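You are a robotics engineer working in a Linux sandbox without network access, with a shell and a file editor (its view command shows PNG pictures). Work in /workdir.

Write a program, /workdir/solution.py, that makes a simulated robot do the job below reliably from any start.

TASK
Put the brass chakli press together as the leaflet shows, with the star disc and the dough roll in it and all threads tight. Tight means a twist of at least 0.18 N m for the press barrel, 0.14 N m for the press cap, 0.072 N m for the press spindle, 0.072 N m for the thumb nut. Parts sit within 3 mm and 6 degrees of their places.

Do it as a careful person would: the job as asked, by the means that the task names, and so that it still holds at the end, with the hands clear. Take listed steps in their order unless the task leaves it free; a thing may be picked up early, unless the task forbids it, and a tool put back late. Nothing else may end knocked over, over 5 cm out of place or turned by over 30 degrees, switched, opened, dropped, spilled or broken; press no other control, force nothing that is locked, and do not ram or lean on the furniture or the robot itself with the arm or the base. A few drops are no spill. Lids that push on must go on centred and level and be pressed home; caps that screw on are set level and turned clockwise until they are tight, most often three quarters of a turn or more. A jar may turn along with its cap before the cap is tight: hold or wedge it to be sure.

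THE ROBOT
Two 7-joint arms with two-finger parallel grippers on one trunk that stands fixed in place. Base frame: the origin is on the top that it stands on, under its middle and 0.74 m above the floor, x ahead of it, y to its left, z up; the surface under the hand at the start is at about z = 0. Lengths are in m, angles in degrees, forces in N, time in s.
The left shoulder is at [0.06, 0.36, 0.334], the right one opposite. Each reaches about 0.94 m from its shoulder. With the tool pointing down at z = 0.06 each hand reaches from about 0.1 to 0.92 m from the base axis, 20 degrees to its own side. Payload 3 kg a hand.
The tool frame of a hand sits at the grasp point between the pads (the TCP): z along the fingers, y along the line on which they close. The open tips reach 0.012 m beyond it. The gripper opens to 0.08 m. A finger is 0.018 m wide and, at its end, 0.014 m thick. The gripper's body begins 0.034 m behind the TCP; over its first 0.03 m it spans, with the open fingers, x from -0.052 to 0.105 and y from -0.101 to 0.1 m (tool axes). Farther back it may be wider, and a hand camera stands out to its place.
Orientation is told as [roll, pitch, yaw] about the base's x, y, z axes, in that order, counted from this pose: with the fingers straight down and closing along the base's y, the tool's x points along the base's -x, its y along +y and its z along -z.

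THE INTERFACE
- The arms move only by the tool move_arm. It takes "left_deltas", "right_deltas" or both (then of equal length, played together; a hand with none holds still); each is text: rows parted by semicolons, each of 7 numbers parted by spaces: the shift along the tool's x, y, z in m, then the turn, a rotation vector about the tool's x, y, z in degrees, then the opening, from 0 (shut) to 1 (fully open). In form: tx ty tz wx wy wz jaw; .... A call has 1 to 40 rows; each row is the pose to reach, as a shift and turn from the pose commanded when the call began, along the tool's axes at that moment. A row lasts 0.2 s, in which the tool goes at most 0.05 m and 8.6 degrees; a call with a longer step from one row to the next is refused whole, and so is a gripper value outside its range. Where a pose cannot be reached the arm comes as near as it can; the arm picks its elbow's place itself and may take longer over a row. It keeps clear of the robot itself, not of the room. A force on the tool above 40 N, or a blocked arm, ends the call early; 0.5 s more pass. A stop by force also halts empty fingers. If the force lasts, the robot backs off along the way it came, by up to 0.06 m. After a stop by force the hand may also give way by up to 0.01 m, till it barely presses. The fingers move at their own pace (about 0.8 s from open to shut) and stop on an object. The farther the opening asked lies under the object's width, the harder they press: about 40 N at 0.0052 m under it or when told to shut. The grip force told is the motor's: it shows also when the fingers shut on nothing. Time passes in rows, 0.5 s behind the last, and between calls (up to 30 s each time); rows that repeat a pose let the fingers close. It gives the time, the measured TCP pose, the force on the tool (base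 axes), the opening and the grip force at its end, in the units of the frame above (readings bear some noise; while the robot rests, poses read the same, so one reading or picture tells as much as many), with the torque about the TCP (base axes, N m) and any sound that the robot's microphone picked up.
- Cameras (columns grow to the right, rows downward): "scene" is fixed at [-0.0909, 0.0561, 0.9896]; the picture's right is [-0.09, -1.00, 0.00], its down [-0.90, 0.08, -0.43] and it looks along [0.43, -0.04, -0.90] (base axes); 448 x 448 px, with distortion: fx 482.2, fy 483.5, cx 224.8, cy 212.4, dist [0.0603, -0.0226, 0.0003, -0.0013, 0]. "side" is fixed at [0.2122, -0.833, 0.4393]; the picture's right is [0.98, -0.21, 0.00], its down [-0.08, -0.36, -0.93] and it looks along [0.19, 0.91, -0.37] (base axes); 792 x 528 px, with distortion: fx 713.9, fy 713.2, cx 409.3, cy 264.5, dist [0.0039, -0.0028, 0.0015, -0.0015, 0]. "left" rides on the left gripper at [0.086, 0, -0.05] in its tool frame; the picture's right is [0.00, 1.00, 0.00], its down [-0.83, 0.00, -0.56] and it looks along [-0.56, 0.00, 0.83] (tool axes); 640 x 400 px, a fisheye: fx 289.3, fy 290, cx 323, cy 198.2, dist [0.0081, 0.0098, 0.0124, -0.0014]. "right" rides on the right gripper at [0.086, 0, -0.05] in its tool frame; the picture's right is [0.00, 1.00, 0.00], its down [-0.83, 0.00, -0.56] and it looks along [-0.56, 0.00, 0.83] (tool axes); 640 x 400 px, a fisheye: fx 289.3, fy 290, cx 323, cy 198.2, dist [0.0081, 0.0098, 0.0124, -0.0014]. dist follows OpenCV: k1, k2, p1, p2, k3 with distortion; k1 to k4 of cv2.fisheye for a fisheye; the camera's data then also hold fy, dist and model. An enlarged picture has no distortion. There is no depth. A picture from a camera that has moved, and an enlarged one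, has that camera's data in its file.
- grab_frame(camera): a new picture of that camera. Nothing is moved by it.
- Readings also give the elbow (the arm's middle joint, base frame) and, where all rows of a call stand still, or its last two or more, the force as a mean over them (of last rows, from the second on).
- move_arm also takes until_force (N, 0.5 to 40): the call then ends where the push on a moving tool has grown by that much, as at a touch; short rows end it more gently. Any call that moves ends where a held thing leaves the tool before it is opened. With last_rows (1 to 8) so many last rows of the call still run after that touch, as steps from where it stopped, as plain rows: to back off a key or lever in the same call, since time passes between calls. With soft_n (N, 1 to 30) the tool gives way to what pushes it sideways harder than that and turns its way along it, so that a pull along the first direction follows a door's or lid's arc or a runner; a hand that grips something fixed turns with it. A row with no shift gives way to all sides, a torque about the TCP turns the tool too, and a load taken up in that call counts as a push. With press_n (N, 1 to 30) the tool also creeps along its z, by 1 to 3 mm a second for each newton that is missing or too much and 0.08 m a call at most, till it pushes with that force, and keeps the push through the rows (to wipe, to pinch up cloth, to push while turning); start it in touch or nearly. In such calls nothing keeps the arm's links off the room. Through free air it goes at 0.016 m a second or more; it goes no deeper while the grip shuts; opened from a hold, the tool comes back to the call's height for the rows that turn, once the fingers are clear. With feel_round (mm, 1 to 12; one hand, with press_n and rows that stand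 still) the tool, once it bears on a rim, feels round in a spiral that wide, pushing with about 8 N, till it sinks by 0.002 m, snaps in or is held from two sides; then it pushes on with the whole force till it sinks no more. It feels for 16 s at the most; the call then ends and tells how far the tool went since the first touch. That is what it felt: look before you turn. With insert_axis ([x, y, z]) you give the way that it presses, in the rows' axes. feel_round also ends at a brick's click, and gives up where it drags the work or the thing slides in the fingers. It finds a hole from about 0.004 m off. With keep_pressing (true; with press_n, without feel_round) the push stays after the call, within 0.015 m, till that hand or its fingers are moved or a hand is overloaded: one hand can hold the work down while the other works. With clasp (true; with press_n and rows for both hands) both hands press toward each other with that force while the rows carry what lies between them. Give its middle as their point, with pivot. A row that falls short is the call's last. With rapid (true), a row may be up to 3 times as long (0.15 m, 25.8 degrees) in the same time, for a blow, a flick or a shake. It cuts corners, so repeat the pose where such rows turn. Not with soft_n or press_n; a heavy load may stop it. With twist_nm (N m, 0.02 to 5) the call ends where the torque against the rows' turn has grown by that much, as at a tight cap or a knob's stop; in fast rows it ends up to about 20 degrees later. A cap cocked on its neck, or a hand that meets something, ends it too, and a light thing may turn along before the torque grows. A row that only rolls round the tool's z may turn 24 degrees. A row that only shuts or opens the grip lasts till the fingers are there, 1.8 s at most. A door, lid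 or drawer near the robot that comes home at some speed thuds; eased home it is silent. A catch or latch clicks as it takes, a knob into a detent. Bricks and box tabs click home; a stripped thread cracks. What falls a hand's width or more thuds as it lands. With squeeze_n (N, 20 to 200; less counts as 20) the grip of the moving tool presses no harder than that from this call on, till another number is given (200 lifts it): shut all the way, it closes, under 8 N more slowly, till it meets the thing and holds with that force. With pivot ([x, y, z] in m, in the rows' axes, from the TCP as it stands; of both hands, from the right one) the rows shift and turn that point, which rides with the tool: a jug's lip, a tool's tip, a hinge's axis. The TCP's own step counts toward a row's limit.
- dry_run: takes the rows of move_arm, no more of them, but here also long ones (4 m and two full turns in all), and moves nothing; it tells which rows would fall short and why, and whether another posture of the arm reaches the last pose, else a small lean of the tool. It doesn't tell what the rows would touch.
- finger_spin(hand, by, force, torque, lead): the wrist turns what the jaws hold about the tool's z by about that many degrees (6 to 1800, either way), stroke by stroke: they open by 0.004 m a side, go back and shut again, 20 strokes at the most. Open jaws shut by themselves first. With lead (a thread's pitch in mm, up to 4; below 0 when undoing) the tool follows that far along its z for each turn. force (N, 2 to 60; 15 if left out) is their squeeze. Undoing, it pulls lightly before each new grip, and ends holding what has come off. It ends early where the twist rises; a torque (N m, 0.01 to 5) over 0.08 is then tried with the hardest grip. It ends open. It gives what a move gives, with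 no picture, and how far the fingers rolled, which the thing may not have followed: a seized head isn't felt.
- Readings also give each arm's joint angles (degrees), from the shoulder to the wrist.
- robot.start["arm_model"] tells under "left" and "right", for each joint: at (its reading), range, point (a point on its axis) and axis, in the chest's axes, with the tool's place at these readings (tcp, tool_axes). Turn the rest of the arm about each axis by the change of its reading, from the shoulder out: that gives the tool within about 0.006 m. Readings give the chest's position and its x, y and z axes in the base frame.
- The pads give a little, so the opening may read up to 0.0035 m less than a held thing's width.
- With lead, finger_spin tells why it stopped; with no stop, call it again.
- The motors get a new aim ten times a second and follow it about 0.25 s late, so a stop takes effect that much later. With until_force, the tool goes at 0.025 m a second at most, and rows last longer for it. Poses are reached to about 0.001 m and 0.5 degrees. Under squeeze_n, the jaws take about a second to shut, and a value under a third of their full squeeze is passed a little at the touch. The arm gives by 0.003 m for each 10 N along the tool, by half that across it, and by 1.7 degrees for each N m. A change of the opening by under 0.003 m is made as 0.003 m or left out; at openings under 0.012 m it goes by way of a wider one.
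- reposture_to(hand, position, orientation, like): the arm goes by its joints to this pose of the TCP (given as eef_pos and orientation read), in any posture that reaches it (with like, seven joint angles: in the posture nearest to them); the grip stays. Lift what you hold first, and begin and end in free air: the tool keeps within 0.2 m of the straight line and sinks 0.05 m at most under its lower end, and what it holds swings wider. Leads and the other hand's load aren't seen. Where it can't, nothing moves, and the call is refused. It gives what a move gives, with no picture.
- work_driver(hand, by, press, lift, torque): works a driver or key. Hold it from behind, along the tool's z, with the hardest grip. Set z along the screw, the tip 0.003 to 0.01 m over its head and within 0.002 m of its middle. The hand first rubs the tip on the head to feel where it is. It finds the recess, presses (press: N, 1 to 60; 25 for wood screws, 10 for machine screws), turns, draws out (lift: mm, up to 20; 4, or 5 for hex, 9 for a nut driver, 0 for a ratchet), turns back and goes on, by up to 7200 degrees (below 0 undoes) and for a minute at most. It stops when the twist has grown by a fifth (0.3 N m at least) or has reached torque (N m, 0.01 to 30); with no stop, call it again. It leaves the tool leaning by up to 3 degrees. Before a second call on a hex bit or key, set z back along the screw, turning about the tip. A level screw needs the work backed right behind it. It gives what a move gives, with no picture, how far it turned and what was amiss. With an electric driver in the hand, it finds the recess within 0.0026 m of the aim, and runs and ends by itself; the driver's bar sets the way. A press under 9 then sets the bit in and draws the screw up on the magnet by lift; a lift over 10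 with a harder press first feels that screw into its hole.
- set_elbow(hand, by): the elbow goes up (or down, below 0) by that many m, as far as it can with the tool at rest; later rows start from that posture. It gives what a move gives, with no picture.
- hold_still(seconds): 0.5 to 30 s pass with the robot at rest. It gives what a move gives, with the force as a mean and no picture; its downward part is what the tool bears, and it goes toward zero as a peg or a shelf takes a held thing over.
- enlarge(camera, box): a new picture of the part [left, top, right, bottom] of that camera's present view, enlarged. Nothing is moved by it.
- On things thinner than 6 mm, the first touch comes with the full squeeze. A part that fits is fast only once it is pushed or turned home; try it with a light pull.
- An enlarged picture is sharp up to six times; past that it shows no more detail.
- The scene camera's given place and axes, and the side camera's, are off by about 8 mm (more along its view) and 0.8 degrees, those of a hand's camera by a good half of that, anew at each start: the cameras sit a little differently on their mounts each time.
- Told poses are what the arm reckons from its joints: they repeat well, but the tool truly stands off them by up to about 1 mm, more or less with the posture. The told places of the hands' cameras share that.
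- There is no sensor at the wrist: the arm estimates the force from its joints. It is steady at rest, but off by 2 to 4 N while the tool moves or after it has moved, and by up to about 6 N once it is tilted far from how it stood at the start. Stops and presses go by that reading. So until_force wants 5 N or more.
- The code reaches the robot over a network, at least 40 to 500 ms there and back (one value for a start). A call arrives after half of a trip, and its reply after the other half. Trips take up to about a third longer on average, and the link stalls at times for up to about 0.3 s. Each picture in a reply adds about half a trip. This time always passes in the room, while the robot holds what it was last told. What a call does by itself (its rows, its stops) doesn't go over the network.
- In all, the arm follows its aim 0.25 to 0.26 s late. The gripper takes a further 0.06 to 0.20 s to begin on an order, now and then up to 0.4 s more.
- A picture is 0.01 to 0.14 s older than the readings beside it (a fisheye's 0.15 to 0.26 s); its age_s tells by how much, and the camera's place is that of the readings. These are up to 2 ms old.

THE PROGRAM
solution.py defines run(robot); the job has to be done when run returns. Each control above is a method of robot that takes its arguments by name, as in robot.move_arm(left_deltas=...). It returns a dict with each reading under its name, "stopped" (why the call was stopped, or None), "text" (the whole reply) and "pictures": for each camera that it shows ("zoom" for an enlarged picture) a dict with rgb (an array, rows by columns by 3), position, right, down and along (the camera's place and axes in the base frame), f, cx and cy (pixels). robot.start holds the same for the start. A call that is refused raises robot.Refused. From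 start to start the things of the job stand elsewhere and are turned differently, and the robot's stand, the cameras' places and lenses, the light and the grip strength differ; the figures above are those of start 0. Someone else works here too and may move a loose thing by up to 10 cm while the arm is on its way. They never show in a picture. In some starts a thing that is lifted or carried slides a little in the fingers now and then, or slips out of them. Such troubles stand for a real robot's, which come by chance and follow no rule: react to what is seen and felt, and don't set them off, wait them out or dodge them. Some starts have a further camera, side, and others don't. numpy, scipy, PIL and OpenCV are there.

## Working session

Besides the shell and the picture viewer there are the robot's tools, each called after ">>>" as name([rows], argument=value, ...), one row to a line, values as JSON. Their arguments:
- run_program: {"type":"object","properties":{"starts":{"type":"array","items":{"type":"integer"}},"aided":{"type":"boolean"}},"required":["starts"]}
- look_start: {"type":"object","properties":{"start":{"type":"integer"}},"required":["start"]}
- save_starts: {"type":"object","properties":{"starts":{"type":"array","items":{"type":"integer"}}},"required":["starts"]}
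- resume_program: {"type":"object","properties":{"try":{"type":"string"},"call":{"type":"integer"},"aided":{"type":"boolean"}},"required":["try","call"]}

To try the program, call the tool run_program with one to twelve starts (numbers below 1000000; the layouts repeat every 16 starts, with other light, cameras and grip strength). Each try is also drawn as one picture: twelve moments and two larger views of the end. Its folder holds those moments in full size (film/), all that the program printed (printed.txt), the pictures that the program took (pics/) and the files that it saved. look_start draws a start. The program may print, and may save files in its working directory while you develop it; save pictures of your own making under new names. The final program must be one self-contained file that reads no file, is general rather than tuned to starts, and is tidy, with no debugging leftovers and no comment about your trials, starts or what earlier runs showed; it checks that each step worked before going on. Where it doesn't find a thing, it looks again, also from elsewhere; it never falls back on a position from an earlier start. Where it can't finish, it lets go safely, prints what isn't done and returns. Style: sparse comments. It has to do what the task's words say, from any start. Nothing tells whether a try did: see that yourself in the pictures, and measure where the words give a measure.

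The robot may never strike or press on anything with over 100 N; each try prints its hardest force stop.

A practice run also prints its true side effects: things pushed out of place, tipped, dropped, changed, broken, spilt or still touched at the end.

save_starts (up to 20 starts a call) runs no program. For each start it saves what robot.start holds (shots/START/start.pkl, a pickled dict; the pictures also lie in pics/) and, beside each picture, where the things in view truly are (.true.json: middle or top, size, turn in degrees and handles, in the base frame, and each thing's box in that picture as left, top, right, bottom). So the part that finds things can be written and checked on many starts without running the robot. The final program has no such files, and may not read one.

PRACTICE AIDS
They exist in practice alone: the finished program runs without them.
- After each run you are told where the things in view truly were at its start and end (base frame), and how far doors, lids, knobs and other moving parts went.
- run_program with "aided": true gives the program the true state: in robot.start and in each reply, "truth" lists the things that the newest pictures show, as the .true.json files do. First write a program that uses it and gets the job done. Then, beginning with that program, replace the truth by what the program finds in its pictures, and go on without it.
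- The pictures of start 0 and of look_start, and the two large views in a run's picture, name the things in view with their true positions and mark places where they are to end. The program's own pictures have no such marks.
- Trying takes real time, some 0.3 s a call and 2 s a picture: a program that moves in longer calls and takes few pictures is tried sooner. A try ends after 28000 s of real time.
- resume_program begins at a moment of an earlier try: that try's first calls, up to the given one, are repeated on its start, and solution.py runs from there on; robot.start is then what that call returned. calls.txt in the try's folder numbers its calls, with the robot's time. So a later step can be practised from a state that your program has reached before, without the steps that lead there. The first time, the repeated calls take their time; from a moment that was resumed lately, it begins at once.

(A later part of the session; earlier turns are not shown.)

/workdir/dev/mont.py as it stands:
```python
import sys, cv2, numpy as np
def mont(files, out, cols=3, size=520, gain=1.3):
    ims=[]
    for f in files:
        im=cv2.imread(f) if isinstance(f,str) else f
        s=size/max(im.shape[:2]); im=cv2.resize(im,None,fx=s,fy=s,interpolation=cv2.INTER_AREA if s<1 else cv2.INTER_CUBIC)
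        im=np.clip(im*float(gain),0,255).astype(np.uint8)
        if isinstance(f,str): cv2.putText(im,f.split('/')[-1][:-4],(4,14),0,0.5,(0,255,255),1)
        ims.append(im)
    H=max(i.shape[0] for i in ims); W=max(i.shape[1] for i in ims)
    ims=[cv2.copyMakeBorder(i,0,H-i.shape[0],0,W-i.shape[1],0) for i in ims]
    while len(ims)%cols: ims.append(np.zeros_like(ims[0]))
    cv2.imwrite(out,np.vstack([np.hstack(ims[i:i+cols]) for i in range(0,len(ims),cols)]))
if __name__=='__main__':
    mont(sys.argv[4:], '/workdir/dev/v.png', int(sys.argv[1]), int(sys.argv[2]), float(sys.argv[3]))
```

```bash
cd /workdir && cat src/i_job.py dev/dbg.py dev/x_screw.py dev/mk.sh dev/lg.sh dev/ed.py
```

```text
# ---------------------------------------------------------------- the job

LOOSE = (DISC, BARREL, DOUGH, PISTON, CAP, SPINDLE, CRANK, NUT)
SURVEY_EYES = ((0.33, 0.42, 0.44), (0.5, 0.22, 0.44), (0.3, 0.02, 0.44))
ON_TABLE = ((0.02, 0.02, 0.0003), 0.05)


def spot_ring(views, low, high):
    """The likeliest place of the empty ring in each view, with a score."""
    found = []
    for view in views:
        plan = Plan([view], low, high, 3 * MM)
        found += plan.peaks([plan.match(RING, np.eye(4), [0.007], "brass", 0.006)], [np.eye(4)], 1, 0.03)
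    return found


def variants(thing):
    """Other ways in which a part could lie and look much the same from afar."""
    shape, foot = thing.shape, thing.points[:, 2].min()
    if shape in (NUT, CRANK):
        rests = [(rest, yaw) for rest in shape.rests()
                 for yaw in ([0] if shape.turned and abs(rest[2, 2]) > 0.99 else range(0, 360, 60 if shape.turned else 180))]
        base = shift(*thing.middle[:2], foot) @ turn(EZ, heading(thing.where))
        return [thing] + [Thing(shape, base @ turn(EZ, yaw) @ rest) for rest, yaw in rests]
    return [thing]


class Job:
    def __init__(self, robot):
        readings = dict(robot.start)
        self.hands = [Hand(robot, name, readings) for name in HANDS]
        self.hands[0].other, self.hands[1].other = self.hands[::-1]
        self.room = Room(self.hands)
        self.busy = None

    # ---- getting to know the table

    def clear_the_view(self):
        for hand in self.hands:
            hand.opening = FULL_GAP
            hand.move(shift(z=max(0.0, 0.38 - hand.tool[2, 3])) @ hand.tool, pace=0.04)
        for hand in sorted(self.hands, key=lambda h: -h.side * h.tool[1, 3]):
            self.room.drive(hand, PARKED)

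    def survey(self, hand, wide=None):
        views, target = [], (0.3, hand.side * 0.22, 0)
        for x, y, z in SURVEY_EYES:
            self.room.travel(hand, self.room.vantage(hand, [np.array((x, hand.side * y, z))], target))
            hand.rest()
            views.append(hand.look(target, 0.25))
            if wide is not None:
                wide.append(hand.look(target, 1.0))
        return views

    def calibrate(self, hand, far):
        """Learns how the camera sits on the hand from views of the ring."""
        seen = spot_ring(far, (0.1, -0.3), (0.46, 0.36))
        if not seen:
            raise Trouble("the ring is not in sight")
        place, views = max(seen, key=lambda s: s[0])[1][:3, 3], []
        for offset in ((0.03, hand.side * 0.07, 0.24), (0, 0, 0.125)):
            postures, cost = self.room.postures(hand, [[pointing_down(place + offset, -hand.side * 90)]])
            if not np.isfinite(cost[0]):
                raise Trouble(f"the {hand.name} hand cannot get over the ring")
            for roll in (-90, 0, 90)[::1 if not views else -1]:
                self.room.travel(hand, np.append(postures[0, 0, :6], hand.arm.easy[6] + roll))
                hand.rest()
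                views.append(hand.look(place + (0, 0, 0.007), 0.05))
            seen = [where[:3, 3] for score, where in spot_ring(views, place[:2] - 0.06, place[:2] + 0.06) if score > 0.6]
            if len(seen) < len(views):
                raise Trouble("the ring is not where it was")
            place = np.mean(seen, axis=0)
        hand.mount = np.eye(4)
        ring = fit(Thing(RING, pose(place)), views, np.r_[12 * MM, COARSE], ON_TABLE, 0.15 * MM, calibrate=True)
        ring = fit(Thing(RING_FACE, ring.where), views, FINE[2:], ON_TABLE, 0.15 * MM, calibrate=True)
        if ring.quality < 0.55:
            raise Trouble("the views of the ring do not agree")
        return Thing(RING, ring.where, ring.quality)

    def take_stock(self, views, shapes):
        room = self.room
        plan = Plan(views, (0.07, -0.5), (0.56, 0.56), 2.5 * MM)
        found = [c for shape in shapes for c in candidates(plan, shape, room.leaflet, room.boards)]
        chosen = choose(found, [*shapes, DISC, DISC], room.press)
        discs = sorted((t for t in chosen if t.shape is DISC), key=lambda t: -open_centre(t, views))
        for k, disc in enumerate(discs):
            if k or open_centre(disc, views) < 0.4:
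                disc.shape = SPARE
        room.things = [tidy_frame(t) for t in chosen]

    def get_to_know(self):
        room, near, wide = self.room, [], []
        self.clear_the_view()
        for hand in self.hands:
            views = self.survey(hand, wide)
            learn_colours(hand, views)
            room.press = [self.calibrate(hand, views)]
            near += views
            self.busy = hand
        room.leaflet, room.boards = find_furniture(wide)
        self.take_stock(near, LOOSE)
        for thing in room.things:
            foot = shift(*thing.where[:2, 3], BOARD.height)
            if thing.shape in (DISC, SPARE) and thing.where[2, 3] > 0.017:
                room.stands.append(Thing(PEDESTAL, foot))
            if thing.shape is SPINDLE and lean(thing.where) < 10:
                room.stands.append(Thing(HOLDER, foot))

    # ---- taking things

    def known(self, shape):
        for thing in self.room.things:
            if thing.shape is shape:
                return thing
        raise Trouble(f"the {shape.name} has not been found")

    def note(self, thing):
        self.room.things = [t for t in self.room.things if t.shape is not thing.shape] + [thing]
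        return thing

    def views_from(self, hand, postures, points, margin):
        self.busy, views = hand, []
        for posture in postures:
            self.room.travel(hand, posture)
            hand.rest()
            views.append(self.room.look(hand, points(), margin))
        return views

    def close_views(self, hand, thing):
        room = self.room
        poses = [pointing_down((*thing.middle[:2], thing.top + rise), yaw)
                 for rise in (0.07, 0.12) for yaw in range(0, 360, 40)]
        postures = room.circle(hand, poses, 100)
        if postures is None:
            eyes = thing.middle + np.vstack([ring_of(8, 0.1, 0.17), ring_of(8, 0.12, 0.26)])
            first = room.vantage(hand, eyes, thing.middle)
            taken = (hand.arm.forward(first)[0] @ LENS)[:3, 3]
            postures = first, room.vantage(hand, eyes[norm((eyes - taken)[:, :2]) > 0.1], thing.middle)
        return self.views_from(hand, postures, lambda: thing.points[::5], 0.022)

    def inspect(self, hand, thing):
        views = self.close_views(hand, thing)
        fits = [judge(fit(t, views, np.r_[COARSE, FINE[4:]], (0.01, 20)), views) for t in variants(thing)]
        best = max(fits, key=lambda t: t.quality)
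        if best.quality < 0.3:
            raise Trouble(f"the {thing.shape.name} is not where it was")
        if best.shape is BARREL and bead_lead(best, views) < 1:
            best = flipped(best)
        return self.note(tidy_frame(best)), views

    def plan_pick(self, thing, hands):
        """A working grip if the part stands fit for one, else a plan to right it."""
        if lean(thing.where) < 35:
            picks = clear_picks(self.room, thing, WORKING_GRIPS[thing.shape])
            picks = reachable_picks(self.room, thing, picks[:24], hands, self.busy)
            if picks:
                return thing, picks[0], None, None
        return plan_righting(self.room, thing, hands, self.busy)

    def pick_up(self, thing, pick, views):
        room, hand, shape = self.room, pick.hand, thing.shape
        hand.jaws(pick.opening)
        room.travel(hand, pick.postures[0])
        self.busy = hand
        hand.rest()
        view = room.look(hand, thing.points[::5], 0.012)
        again = fit(thing, [view], FINE, (0.002, 1))
        if again.quality < 0.3 or norm(again.middle - thing.middle) > 0.003:
            raise Trouble(f"the {shape.name} is not where it was")
        thing = fit(thing, [view, *views[-2:]], FINE[2:], (0.002, 2))
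        if hand.creep(thing.where @ pick.grip.where):
            hand.move(hand.tool @ shift(z=-APPROACH))
            raise Trouble(f"the hand met something on its way to the {shape.name}")
        hand.jaws(pick.grip.width - 0.0025 if shape is DOUGH else 0)
        hand.rest()
        if abs(hand.gap - pick.grip.width + 0.001) > 0.004:
            hand.jaws(pick.opening)
            hand.move(hand.tool @ shift(z=-APPROACH))
            raise Trouble(f"the {shape.name} was missed")
        hand.load = thing.moved(inverse(hand.tool))
        hand.load.where[1, 3] -= apply(hand.load.where, pick.grip.where[:3, 3])[1]
        room.things = [t for t in room.things if t.shape is not shape]
        hand.move(shift(z=0.012) @ hand.tool, pace=0.006)
        hand.move(shift(z=0.058) @ hand.tool, pace=0.015)

    def measure_load(self, hand, views):
        views = [v.from_tool() for v in views]
        load = fit(hand.load, views, np.r_[COARSE[1:4], FINE[1:]], ((0.004, 0.001, 0.004), (0.7, 5, 0.7)), 0.05 * MM)
        if load.quality < 0.25:
            raise Trouble(f"the {load.shape.name} is not in the hand as it was")
        hand.load = load

    def let_go(self, hand, spare=0.014):
        thing, hand.load = hand.load.moved(hand.tool), None
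        hand.jaws(hand.gap + spare)
        return thing

    def set_down(self, hand, place, postures):
        room, shape = self.room, hand.load.shape
        room.travel(hand, postures[0])
        hand.rest()
        self.measure_load(hand, [room.look(hand, hand.load.moved(hand.tool).points[::5], 0.012)])
        hand.creep(shift(z=0.6 * MM) @ place @ inverse(hand.load.where), 6.0)
        thing = self.let_go(hand)
        hand.move(hand.tool @ shift(z=-APPROACH), pace=0.015)
        axis = thing.where[:3, 2]
        upright = thing.turned(np.cross(axis, EZ), angle(axis, EZ) * (axis[2] > 0.7))
        self.note(tidy_frame(upright.moved(shift(z=ground(room.boards, thing.middle) - upright.points[:, 2].min()))))

    def fetch(self, shape):
        """Ends with the part lifted in a working grip."""
        for _ in range(4):
            hand = self.plan_pick(self.known(shape), self.hands)[1].hand
            hand.jaws(FULL_GAP)
            thing, views = self.inspect(hand, self.known(shape))
            thing, pick, place, postures = self.plan_pick(thing, self.hands)
            if pick.hand is not hand:
                pick.hand.jaws(FULL_GAP)
                thing, views = self.inspect(pick.hand, thing)
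                thing, pick, place, postures = self.plan_pick(thing, [pick.hand])
            self.pick_up(thing, pick, views)
            if place is None:
                return pick.hand
            self.set_down(pick.hand, place, postures)
        raise Trouble(f"the {shape.name} will not stand upright")

    # ---- building

    def press_top(self):
        """The upper part of what is built so far, as one thing whose origin lies on the table."""
        press = self.room.press
        outer = [t for t in press if t.shape in (RING, BARREL, CAP, SPINDLE)]
        top = outer[-1]
        if len(outer) == 1:
            return Thing(RING if len(press) == 1 else FULL_RING, top.where)
        return Thing(stack([(t.shape, t.where[2, 3]) for t in outer]), shift(*top.where[:2, 3]))

    def holding(self, hand, foot, yaw):
        """The tool pose that holds the load upright with its foot at a point."""
        local = inverse(hand.load.where)
        return pose(foot) @ turn(EZ, yaw - heading(local @ pose(axes=TOOL_DOWN))) @ local

    def place_press(self, seen):
        for part in self.room.press:
            part.where[:2, 3] = seen.where[:2, 3]

    def aim(self, hand):
        """Brings the load over the press and measures both."""
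        press, load = self.press_top(), hand.load
        depth = load.points[:, 2].max() - LENS[2, 3]
        radius = norm(load.shape.points[:, :2][load.shape.points[:, 2] < 0.02]).max() if load.shape.turned else 0.012
        rise = np.clip(depth * ((0.086 + 0.033) / (0.086 - radius) - 1), 0.04, 0.11)
        poses = [self.holding(hand, (*press.where[:2, 3], press.top + rise), yaw) for yaw in range(0, 360, 20)]
        upper = press.points[press.points[:, 2] > press.top - 0.04][::5]
        postures = self.room.circle(hand, poses, 120)
        if postures is None:
            raise Trouble(f"the {hand.name} hand cannot get over the press")
        views = self.views_from(hand, postures, lambda: np.vstack([upper, hand.load.moved(hand.tool).points[::5]]), 0.012)
        self.measure_load(hand, views)
        seen = fit(press, views, np.r_[COARSE, FINE[3:]], ((0.01, 0.01, 0.001), 0.05), 0.15 * MM)
        if seen.quality < 0.3:
            raise Trouble("the press is not where it was")
        self.place_press(seen)
        return seen

    def lower(self, hand, height, yaw=None, force=8.0):
        yaw = heading(hand.tool @ pose(axes=TOOL_DOWN)) if yaw is None else yaw
        return hand.creep(self.holding(hand, (*self.room.press[-1].where[:2, 3], height), yaw), force)


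# ---- development helpers (not part of the final program)
import pickle, time, os, sys
np.set_printoptions(precision=4, suppress=True, linewidth=220)
TRUTH = {}
CALLS = [0]
VIEWS = [0]
_call = Hand.call
def _logged(self, control, **a):
    CALLS[0] += 1
    try:
        r = _call(self, control, **a)
    except Trouble as e:
        log('   #%d %s REFUSED %s' % (CALLS[0], control, e)); raise
    for t in r.get('truth', []): TRUTH[t['name']] = t
    if control not in ('enlarge', 'dry_run'):
        opts = {k: v for k, v in a.items() if not k.endswith('deltas') and k not in ('hand', 'position', 'orientation', 'like')}
        last = [v.split('; ') for k, v in a.items() if k.endswith('deltas')]
        last = '%d rows to %s' % (len(last[0]), ' '.join('%g' % round(float(x), 4 if i < 3 else 2) for i, x in enumerate(last[0][-1].split()))) if last else ''
        log('   #%d %s %s %s -> %s' % (CALLS[0], control, last, opts or '', state(self, r)), quiet=True)
    elif control == 'dry_run':
        log('   #%d dry_run %s' % (CALLS[0], r['text']), quiet=True)
    return r
Hand.call = _logged
_STD = ('eef_pos', 'orientation', 'contact_force', 'wrist_torque', 'finger_gap', 'grip_force', 'joint angles', 'elbow', 'mean force')
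def state(h, r=None):
    L = h.readings; n = h.name
    extra = {k: v for k, v in (r or {}).items() if not k.endswith(_STD) and not k.startswith('chest') and 'joints allow' not in k and k not in ('time', 'text', 'truth', 'pictures', 'stopped')}
    extra = {k: str(v)[:150] for k, v in extra.items() if not k.startswith(('head pan', 'stopped', 'stops so', 'taken'))}
    return '%s t%.1f p%s o%s F%s Tz%.2f gap%.4f g%.0f q%s %s %s' % (n[0], L['time'], L[n+'_eef_pos'], L[n+'_orientation'], L[n+'_contact_force'], h.roll_torque, h.gap, L[n+'_grip_force'], [round(a) for a in L[n+'_joint angles']], ('STOP ' + L['stopped'].replace('the commanded pose', 'cmd')[8:120]) if L['stopped'] else '', extra or '')
def log(*a, quiet=True):
    with open('log.txt', 'a') as f: print(*a, file=f)
    if not quiet: print(*a)
_look = Hand.look
def _saved_look(self, *a, **k):
    v = _look(self, *a, **k); VIEWS[0] += 1; v.number = VIEWS[0]
    pickle.dump(dict(rgb=cv2.imencode('.png', v.rgb)[1], f=v.f, centre=v.centre, hand=self.name, mount=self.mount, tool=v.tool, gap=v.gap, shades=v.shades, others=[(t.shape.name, t.where) for t in v.others], colours=self.colours, joints=self.joints, truth=dict(TRUTH), call=CALLS[0]), open('v%03d.pkl' % VIEWS[0], 'wb'))
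    log('   #%d view %d' % (CALLS[0], VIEWS[0]))
    return v
Hand.look = _saved_look
def truth(name):
    return [t for n, t in TRUTH.items() if name in n and 'board' not in n and 'leaflet' not in n][0]
def make_hands(robot):
    for t in robot.start.get('truth', []): TRUTH[t['name']] = t
    readings = dict(robot.start)
    L, R = Hand(robot, 'left', readings), Hand(robot, 'right', readings)
    L.other, R.other = R, L
    return L, R
def best_q(h, T):
    q, s = h.arm.postures([T]); i = s[0].argmin()
    return q[0, i] if np.isfinite(s[0, i]) else None
SHAPES = {s.name: s for s in (RING, DISC, SPARE, BARREL, DOUGH, PISTON, CAP, SPINDLE, CRANK, NUT, BOARD, HOLDER, PEDESTAL, LEAFLET)}
def desc(t):
    return '%-10s foot %s lean %.1f axis %s head %.1f q %.2f' % (t.shape.name, np.round(t.where[:3, 3]*1000, 1), lean(t.where), np.round(t.where[:3, 2], 3), heading(t.where), t.quality)
def _pack(t): return None if t is None else (t.shape.name, t.where.copy(), t.quality)
def _unpack(p): return None if p is None else Thing(SHAPES[p[0]], p[1], p[2])
def checkpoint(job, name):
    job.hands[0].rest(); r = job.room
    d = dict(call=CALLS[0], views=VIEWS[0], busy=job.busy and job.busy.name, leaflet=_pack(r.leaflet), truth=dict(TRUTH),
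             lists={k: [_pack(t) for t in getattr(r, k)] for k in ('boards', 'stands', 'things', 'press')},
             extra={k: v for k, v in vars(job).items() if k not in ('hands', 'room', 'busy')},
             hands=[dict(mount=h.mount, colours=h.colours, opening=h.opening, load=_pack(h.load), arm=vars(h.arm), lens=h.lens, picture_size=h.picture_size, side=h.side) for h in job.hands])
    pickle.dump(d, open('state_%s.pkl' % name, 'wb')); log('CHECKPOINT', name, 'call', CALLS[0], 't', job.hands[0].readings['time'], quiet=False)
def restore(robot, run, name):
    d = pickle.load(open('/workdir/runs/%s/state_%s.pkl' % (run, name), 'rb'))
    job = Job.__new__(Job); readings = dict(robot.start); job.hands = []
    for n, hd in zip(HANDS, d['hands']):
        h = Hand.__new__(Hand); vars(h).update(hd); h.robot, h.name, h.readings, h.load = robot, n, readings, _unpack(hd['load'])
        arm = Kinematics.__new__(Kinematics); vars(arm).update(hd['arm']); arm.link_of, arm.centres, arm.radii = arm._link_balls(); h.arm = arm; job.hands.append(h)
    job.hands[0].other, job.hands[1].other = job.hands[::-1]
    job.room = Room(job.hands); job.room.leaflet = _unpack(d['leaflet']); vars(job).update(d['extra'])
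    for k, v in d['lists'].items(): setattr(job.room, k, [_unpack(p) for p in v])
    job.busy = job.hands[HANDS.index(d['busy'])]; CALLS[0], VIEWS[0] = d['call'], d['views']; TRUTH.update(d['truth'])
    return job
def _trace(cls, name):
    f = getattr(cls, name)
    def g(self, *a, **k):
        t0 = time.process_time(); log('>> %s %s' % (name, ' '.join(getattr(getattr(x, 'shape', None), 'name', '') or getattr(x, 'name', '') for x in a)))
        try: r = f(self, *a, **k)
        except Trouble as e: log('<< %s TROUBLE %s' % (name, e)); raise
        out = [x for x in (r if isinstance(r, tuple) else (r,)) if isinstance(x, (Thing, Pick))]
        if name == 'measure_load': out = [a[0].load]
        if name == 'take_stock': out = self.room.things
        log('<< %s %.1fs %s' % (name, time.process_time()-t0, ('\n      ' if len(out) > 2 else ' | ').join(desc(x) if isinstance(x, Thing) else 'pick %s cost %.1f around %d slant %d open %.0f' % (x.hand.name, x.cost, x.grip.around, x.grip.slant, x.opening*1000) for x in out)))
        return r
    setattr(cls, name, g)
for _n in [n for n, f in vars(Job).items() if callable(f) and n not in ('__init__', 'known', 'note', 'holding', 'press_top', 'place_press', 'views_from', 'close_views')]: _trace(Job, _n)
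_fit = fit
def fit(thing, views, *a, **k):
    r = _fit(thing, views, *a, **k)
    if sys._getframe(1).f_code.co_name not in ('refit', 'find_furniture', '<genexpr>', '<listcomp>'): log('      fit(%s) %s' % (sys._getframe(1).f_code.co_name, desc(r)))
    return r
def tell(h, *names):
    h.call('grab_frame', camera='scene') if 0 else h.look(h.tool[:3, 3] - (0, 0, 0.03), 0.07)
    for n in names:
        t = truth(n); log('  truth', {k: v for k, v in t.items() if k not in ('size', 'box')}, quiet=False)
def status(h, *names):
    h.call('grab_frame', camera='scene'); 
    out = ' | '.join('%s %s yaw %d tilt %s z %s' % (n, [round(1000*x) for x in truth(n)['centre'][:2]], truth(n)['yaw'], truth(n)['tilt'], [round(1000*x) for x in truth(n)['foot_top_z']]) for n in names)
    log('  TRUE', out, 'rel', [int(wrap(truth(a)['yaw'] - truth(b)['yaw'])) for a, b in zip(names, names[1:])])
def first_stroke(job, h, degrees, **opts):
    axis, tool = shift(*job.room.press[-1].where[:2, 3]), h.tool
    n = int(np.ceil(degrees / 8))
    return h.rows([np.eye(4)] * 2 + [inverse(tool) @ axis @ turn(EZ, -degrees * k / n) @ inverse(axis) @ tool for k in range(1, n + 1)], **opts)
def regrip(job, h, z, press, spare=0.012):
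    h.load = None
    h.jaws(h.gap + spare)
    back = -120 - h.winding; n = int(np.ceil(abs(back) / 22))
    up = shift(z=-0.4 * MM * press - 0.001)
    h.rows([up] + [up @ turn(EZ, back * k / n) for k in range(1, n + 1)])
    h.move(pointing_down((*job.room.press[-1].where[:2, 3], z), heading(h.tool @ pose(axes=TOOL_DOWN))))
    h.jaws(0)
def stroke(h, degrees, **opts):
    n = int(np.ceil(degrees / 20))
    return h.rows([np.eye(4)] * 2 + [turn(EZ, degrees * k / n) for k in range(1, n + 1)], **opts)
def unwind(job, h):
    job.room.travel(h, np.append(h.joints[:6], h.arm.easy[6] - 115 * h.arm.roll_sign))
#!/bin/bash
cd /workdir; cat src/*.py dev/dbg.py "$@" > solution.py; python3 -m py_compile solution.py && date
#!/bin/bash
# lg.sh RUN [from-pattern] : compact log
sed -n "/${2:-.}/,\$p" /workdir/runs/$1/log.txt | sed "s/{'head pan, tilt': [^]]*\]}\?//; s/hold_still  {'seconds': 0.5}/rest/; s/move_arm //" | grep -v "grab_frame\|^<< lower\|^>>\| rest -> \| view [0-9]*$" | cut -c1-${3:-200}
def sub(f, a, b, n=1):
    f='/workdir/'+f; s=open(f).read(); assert a in s, (f,a); open(f,'w').write(s.replace(a,b,n))
def cut(f, a, b, new):
    f='/workdir/'+f; s=open(f).read(); i=s.index(a); j=s.index(b,i) if b else len(s); open(f,'w').write(s[:i]+new+s[j:])
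```

```bash
cd /workdir && for f in e6 e7 e8 e9 e10 e11 e12 e13 e14; do echo "#### $f"; cat dev/$f.py; done; cat dev/off.py dev/offjob.py
```

```text
#### e6
def run(robot):
    job = restore(robot, '009_start12', 'disc'); room = job.room
    h = job.fetch(BARREL); job.aim(h); checkpoint(job, 'barrel_aimed')
    log('touch', job.lower(h, 0.016)); checkpoint(job, 'barrel_over')
    log('touch', job.lower(h, 0.004)); h.rest(); room.look(h, room.press[0].points, 0.015)
    checkpoint(job, 'barrel_on')
#### e7
def yaws(h):
    h.look(h.tool[:3, 3] - (0, 0, 0.03), 0.07); return 'ring %s %s barrel %s %s' % (truth('ring')['yaw'], truth('ring')['centre'], truth('barrel')['yaw'], truth('barrel')['foot_top_z'])
def run(robot):
    job = restore(robot, '010_start12', 'barrel_on'); room = job.room; h = job.busy
    print(h.arm.low, h.arm.high)
    def back():
        h.jaws(0.06); h.roll(h.arm.low[6] + 15 - h.joints[6]); h.jaws(0); h.rows([np.eye(4)] * 4, press_n=20)
    for k in range(2):
        back(); h.roll(300, press_n=20); log(yaws(h))
    back()
    for k in range(20):
        h.roll(10, press_n=20)
        if k % 4 == 3: log(yaws(h))
    checkpoint(job, 'barrel_tight')
#### e8
def run(robot):
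    job = restore(robot, '014_start12', 'dough'); room = job.room; h = job.busy
    try: job.fetch(PISTON)
    except Trouble:
        h.step(shift(z=-0.05), pace=0.015); h.jaws(0.08)
        views = job.survey(job.hands[1]) + job.survey(job.hands[0]); job.take_stock(views, LOOSE[3:])
    h = job.fetch(PISTON); job.aim(h); checkpoint(job, 'piston_aimed')
    log('touch', job.lower(h, 0.098, force=5)); log('touch', job.lower(h, 0.075, force=5)); checkpoint(job, 'piston_in')
    job.let_go(h, 0.008); h.step(shift(z=-0.05), pace=0.015); h.rest(); tell(h, 'piston', 'dough')
    room.press.append(Thing(PISTON, room.press[0].where @ shift(z=0.0546))); checkpoint(job, 'piston')
    h = job.fetch(CAP); job.aim(h); checkpoint(job, 'cap_aimed')
    log('touch', job.lower(h, 0.098)); log('touch', job.lower(h, 0.08)); h.rest(); tell(h, 'cap', 'ring'); checkpoint(job, 'cap_on')
#### e9
def run(robot):
    job = restore(robot, '014_start12', 'dough'); room = job.room; h = job.busy
    for attempt in range(4):
        try:
            h = job.fetch(PISTON); job.aim(h); break
        except Trouble as e:
            log('TROUBLE', e, quiet=False); h = job.busy
            h.step(shift(z=-0.05), pace=0.015); h.jaws(0.08)
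            views = job.survey(job.hands[1]) + job.survey(job.hands[0]); job.take_stock(views, LOOSE[3:])
    checkpoint(job, 'piston_aimed')
    log('touch', job.lower(h, 0.098, force=5)); log('touch', job.lower(h, 0.080, force=5)); checkpoint(job, 'piston_in')
    job.let_go(h, 0.008); h.step(shift(z=-0.05), pace=0.015); h.rest(); tell(h, 'piston', 'dough')
    room.press.append(Thing(PISTON, room.press[0].where @ shift(z=0.0546))); checkpoint(job, 'piston')
    h = job.fetch(CAP); job.aim(h); checkpoint(job, 'cap_aimed')
    log('touch', job.lower(h, 0.098)); log('touch', job.lower(h, 0.08)); h.rest(); tell(h, 'cap', 'ring'); checkpoint(job, 'cap_on')
#### e10
def run(robot):
    job = restore(robot, '018_start12', 'cap_aimed'); room = job.room; h = job.busy
    job.aim(h); unwind(job, h)
    log('touch', job.lower(h, 0.092)); log('touch', job.lower(h, 0.085)); status(h, 'cap', 'ring')
    log(first_stroke(job, h, 240, press_n=12, twist_nm=0.12)); status(h, 'cap', 'ring')
    for k in range(4):
        regrip(job, h, truth('cap')['foot_top_z'][0] + 0.027, 12 if k == 0 else 25)
        r = stroke(h, 240, press_n=25, twist_nm=0.15); status(h, 'cap', 'ring')
        if r:
            for i in range(3):
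                if h.winding < 100: stroke(h, 30, press_n=25, twist_nm=0.15); status(h, 'cap', 'ring')
            if truth('cap')['foot_top_z'][0] < 0.0865: break
    h.jaws(0.04); h.step(shift(z=-0.06)); 
    room.press.append(Thing(CAP, room.press[0].where @ shift(z=truth('cap')['foot_top_z'][0]))); checkpoint(job, 'cap')
    h = job.fetch(SPINDLE); job.aim(h); unwind(job, h); checkpoint(job, 'spindle_aimed')
    log('touch', job.lower(h, 0.116)); log('touch', job.lower(h, 0.095)); h.rest(); status(h, 'spindle', 'cap'); checkpoint(job, 'spindle_on')
#### e11
def run(robot):
    job = restore(robot, '020_start12', 'cap'); room = job.room; h = job.busy
    h.jaws(0.034); h.roll(-120 - h.winding); xy = room.press[-1].where[:2, 3] = np.array([0.2862, 0.0305])
    h.creep(pointing_down((*xy, 0.113), heading(h.tool @ pose(axes=TOOL_DOWN)))); h.jaws(0)
    for k in range(6):
        stroke(h, 40, press_n=16, soft_n=2); status(h, 'cap', 'barrel', 'ring')
    regrip(job, h, 0.112, 16)
    for press in (4, 4, 8, 8, 16, 16, 24, 24):
        stroke(h, 30, press_n=press, soft_n=2); status(h, 'cap', 'barrel', 'ring')
    h.jaws(0.04); h.step(shift(z=-0.06)); status(h, 'cap', 'barrel', 'ring')
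    room.press[-1].where[2, 3] = truth('cap')['foot_top_z'][0]; checkpoint(job, 'cap')
    h = job.fetch(SPINDLE); job.aim(h); unwind(job, h); checkpoint(job, 'spindle_aimed')
    log('touch', job.lower(h, 0.114)); log('touch', job.lower(h, 0.095)); h.rest(); status(h, 'spindle', 'cap'); checkpoint(job, 'spindle_on')
#### e12
def run(robot):
    job = restore(robot, '021_start12', 'spindle_on'); room = job.room; h = job.busy
    N = ('spindle', 'cap', 'barrel', 'ring'); status(h, *N)
    if abs(truth('spindle')['foot_top_z'][0] - 0.108) > 0.002: print('diverged'); return
    first_stroke(job, h, 240, press_n=6, soft_n=2); status(h, *N)
    for k in range(9):
        regrip(job, h, truth('spindle')['foot_top_z'][0] + 0.079, 8)
        ring = truth('ring')['yaw']
        stroke(h, 240, press_n=8, soft_n=2); status(h, *N)
        if abs(wrap(truth('ring')['yaw'] - ring)) > 25: break
    regrip(job, h, truth('spindle')['foot_top_z'][0] + 0.079, 8); checkpoint(job, 'spindle_seated')
    for press in (8, 14, 14, 20, 20, 28, 28):
        stroke(h, 30, press_n=press, soft_n=2); status(h, *N)
    h.jaws(0.04); h.step(shift(z=-0.06)); status(h, *N)
    room.press.append(Thing(SPINDLE, room.press[0].where @ shift(z=truth('spindle')['foot_top_z'][0]))); checkpoint(job, 'spindle')
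#### e13
def sure_fetch(job, shape, rest):
    for attempt in range(4):
        try:
            h = job.fetch(shape); job.aim(h); return h
        except Trouble as e:
            log('TROUBLE', e, quiet=False); h = job.busy
            h.step(shift(z=-0.05), pace=0.015); h.jaws(0.08)
            views = job.survey(job.hands[1]) + job.survey(job.hands[0]); job.take_stock(views, rest)
def run(robot):
    job = restore(robot, '022_start12', 'spindle'); room = job.room; h = job.busy
    N = ('crank', 'spindle', 'cap', 'ring'); status(h, *N)
    room.press[-1].where[2, 3] = 0.088; room.press[-2].where[2, 3] = 0.085
    for p in room.press: p.where[:2, 3] = (0.285, 0.028)
    h = sure_fetch(job, CRANK, [CRANK, NUT]); status(h, *N); checkpoint(job, 'crank_aimed')
#### e14
def run(robot):
    job = restore(robot, '024_start12', 'crank_aimed'); room = job.room; h = job.busy
    N = ('crank', 'spindle', 'ring'); status(h, *N)
    xy = room.press[-1].where[:2, 3].copy()
    h.load.where = h.load.where @ turn(EX, 0)
    h.roll(-100 - h.winding)
    for off in ((0, 0), (0.8, 0), (0, 1.4), (-1.8, 0)):
        room.press[-1].where[:2, 3] = xy + np.array(off) * MM
        log('OFFSET', off)
        job.lower(h, 0.192); log('touch', job.lower(h, 0.176, force=5)); status(h, *N)
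        for k in range(5):
            h.rows([np.eye(4)] + [turn(EZ, 2.5 * i) for i in range(1, 9)], press_n=5, soft_n=2); status(h, *N)
            if truth('crank')['foot_top_z'][0] < 0.179: break
        h.rows([np.eye(4)] * 5, press_n=8, soft_n=2); status(h, *N)
        h.step(shift(z=-0.03), pace=0.005); status(h, *N)
        if truth('ring')['foot_top_z'][0] > 0.002: break
        h.roll(-100 - h.winding)
# offline helpers: load the sources and saved views
import glob, pickle, time, sys, types
for _f in sorted(glob.glob('/workdir/src/*.py')): exec(compile(open(_f).read(), _f, 'exec'))
sys.path.insert(0, '/workdir/dev')
from mont import mont
np.set_printoptions(precision=4, suppress=True, linewidth=220)
SHAPES = {s.name: s for s in (RING, DISC, SPARE, BARREL, DOUGH, PISTON, CAP, SPINDLE, CRANK, NUT, BOARD, HOLDER, PEDESTAL, LEAFLET)}
class FakeHand:
    def __init__(s, name): s.name = name; s.mount = np.eye(4); s.bias = 0.0
def load(run, numbers=None, hands=None, mounts=False):
    hands = hands or {h: FakeHand(h) for h in HANDS}; out = []
    files = sorted(glob.glob(f'/workdir/runs/{run}/v[0-9]*.pkl')) if numbers is None else [f'/workdir/runs/{run}/v{n:03d}.pkl' for n in numbers]
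    for f in files:
        d = pickle.load(open(f, 'rb'))
        if mounts: hands[d['hand']].mount = d['mount']; hands[d['hand']].colours = d.get('colours')
        v = View(cv2.imdecode(d['rgb'], 1), d['f'], d['centre'], hands[d['hand']], d['tool'], d['gap'], d['shades'], [Thing(SHAPES[n], w) for n, w in d.get('others', [])])
        v.truth = d['truth']; v.joints = d['joints']; out.append(v)
    return out, hands
def tr(v, name):
    return [t for n, t in v.truth.items() if name in n and (('board' not in n and 'leaflet' not in n) or name in ('disc board', 'crank board', 'press leaflet'))][0]
def draw(v, things, edges=True, crop=None, scale=1, gain=1.4):
    im = cv2.resize(np.clip(v.rgb[:, :, ::-1]*gain, 0, 255).astype(np.uint8), None, fx=scale, fy=scale, interpolation=cv2.INTER_CUBIC)
    for t in things:
        X, px, n = outline(t.shape, t.where, v, v.camera, 200, masks(v, t.shape))
        if not len(X): continue
        for p in px: cv2.circle(im, tuple(np.int32(((p+0.5)*scale-0.5)*8)), 4, (255, 255, 0), -1, cv2.LINE_AA, 3)
        if edges:
            e, c = find_edges(v, 'crank' if t.shape is CRANK else t.shape.tint, px, n, 6)
            for p, k in zip(px+e[:, None]*n, c):
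                if k > 0.2: cv2.circle(im, tuple(np.int32(((p+0.5)*scale-0.5)*8)), 4, (255, 0, 255), -1, cv2.LINE_AA, 3)
    return im
def add_columns(V):
    col = np.array([(0.06, y, z, 0.078) for y in (0.36, -0.36) for z in np.arange(0, 0.36, 0.04)])
    for v in V: v.shades = np.vstack([v.shades, col])
def desc(t):
    return '%-10s mid %s lean %.1f axis %s head %.1f q %.2f' % (t.shape.name, np.round(t.middle*1000, 1), lean(t.where), np.round(t.where[:3, 2], 3), heading(t.where), t.quality)
exec(open('/workdir/dev/off.py').read())
import os; os.chdir('/tmp')
exec(open('/workdir/dev/dbg.py').read().replace("def desc(t)","def desc_(t)"))
def offjob(run, name, **joints):
    robot=types.SimpleNamespace(start={}); job=restore(robot,run,name)
    for h in job.hands: setq(h, np.array(joints.get(h.name,PARKED),float))
    return job
def setq(h,q):
    T=h.arm.forward(q)[0]; h.readings.update({h.name+'_joint angles':q,h.name+'_eef_pos':T[:3,3],h.name+'_orientation':Rotation.from_matrix(T[:3,:3]@TOOL_DOWN).as_euler('xyz',degrees=True),h.name+'_finger_gap':h.opening})
def views_of(run,job,nums):
    V,H=load(run,nums,hands={h.name:h for h in job.hands}); return V
def show(ims,cols=2,size=800): mont(ims,'/workdir/dev/v.png',cols,size,1.0)
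```

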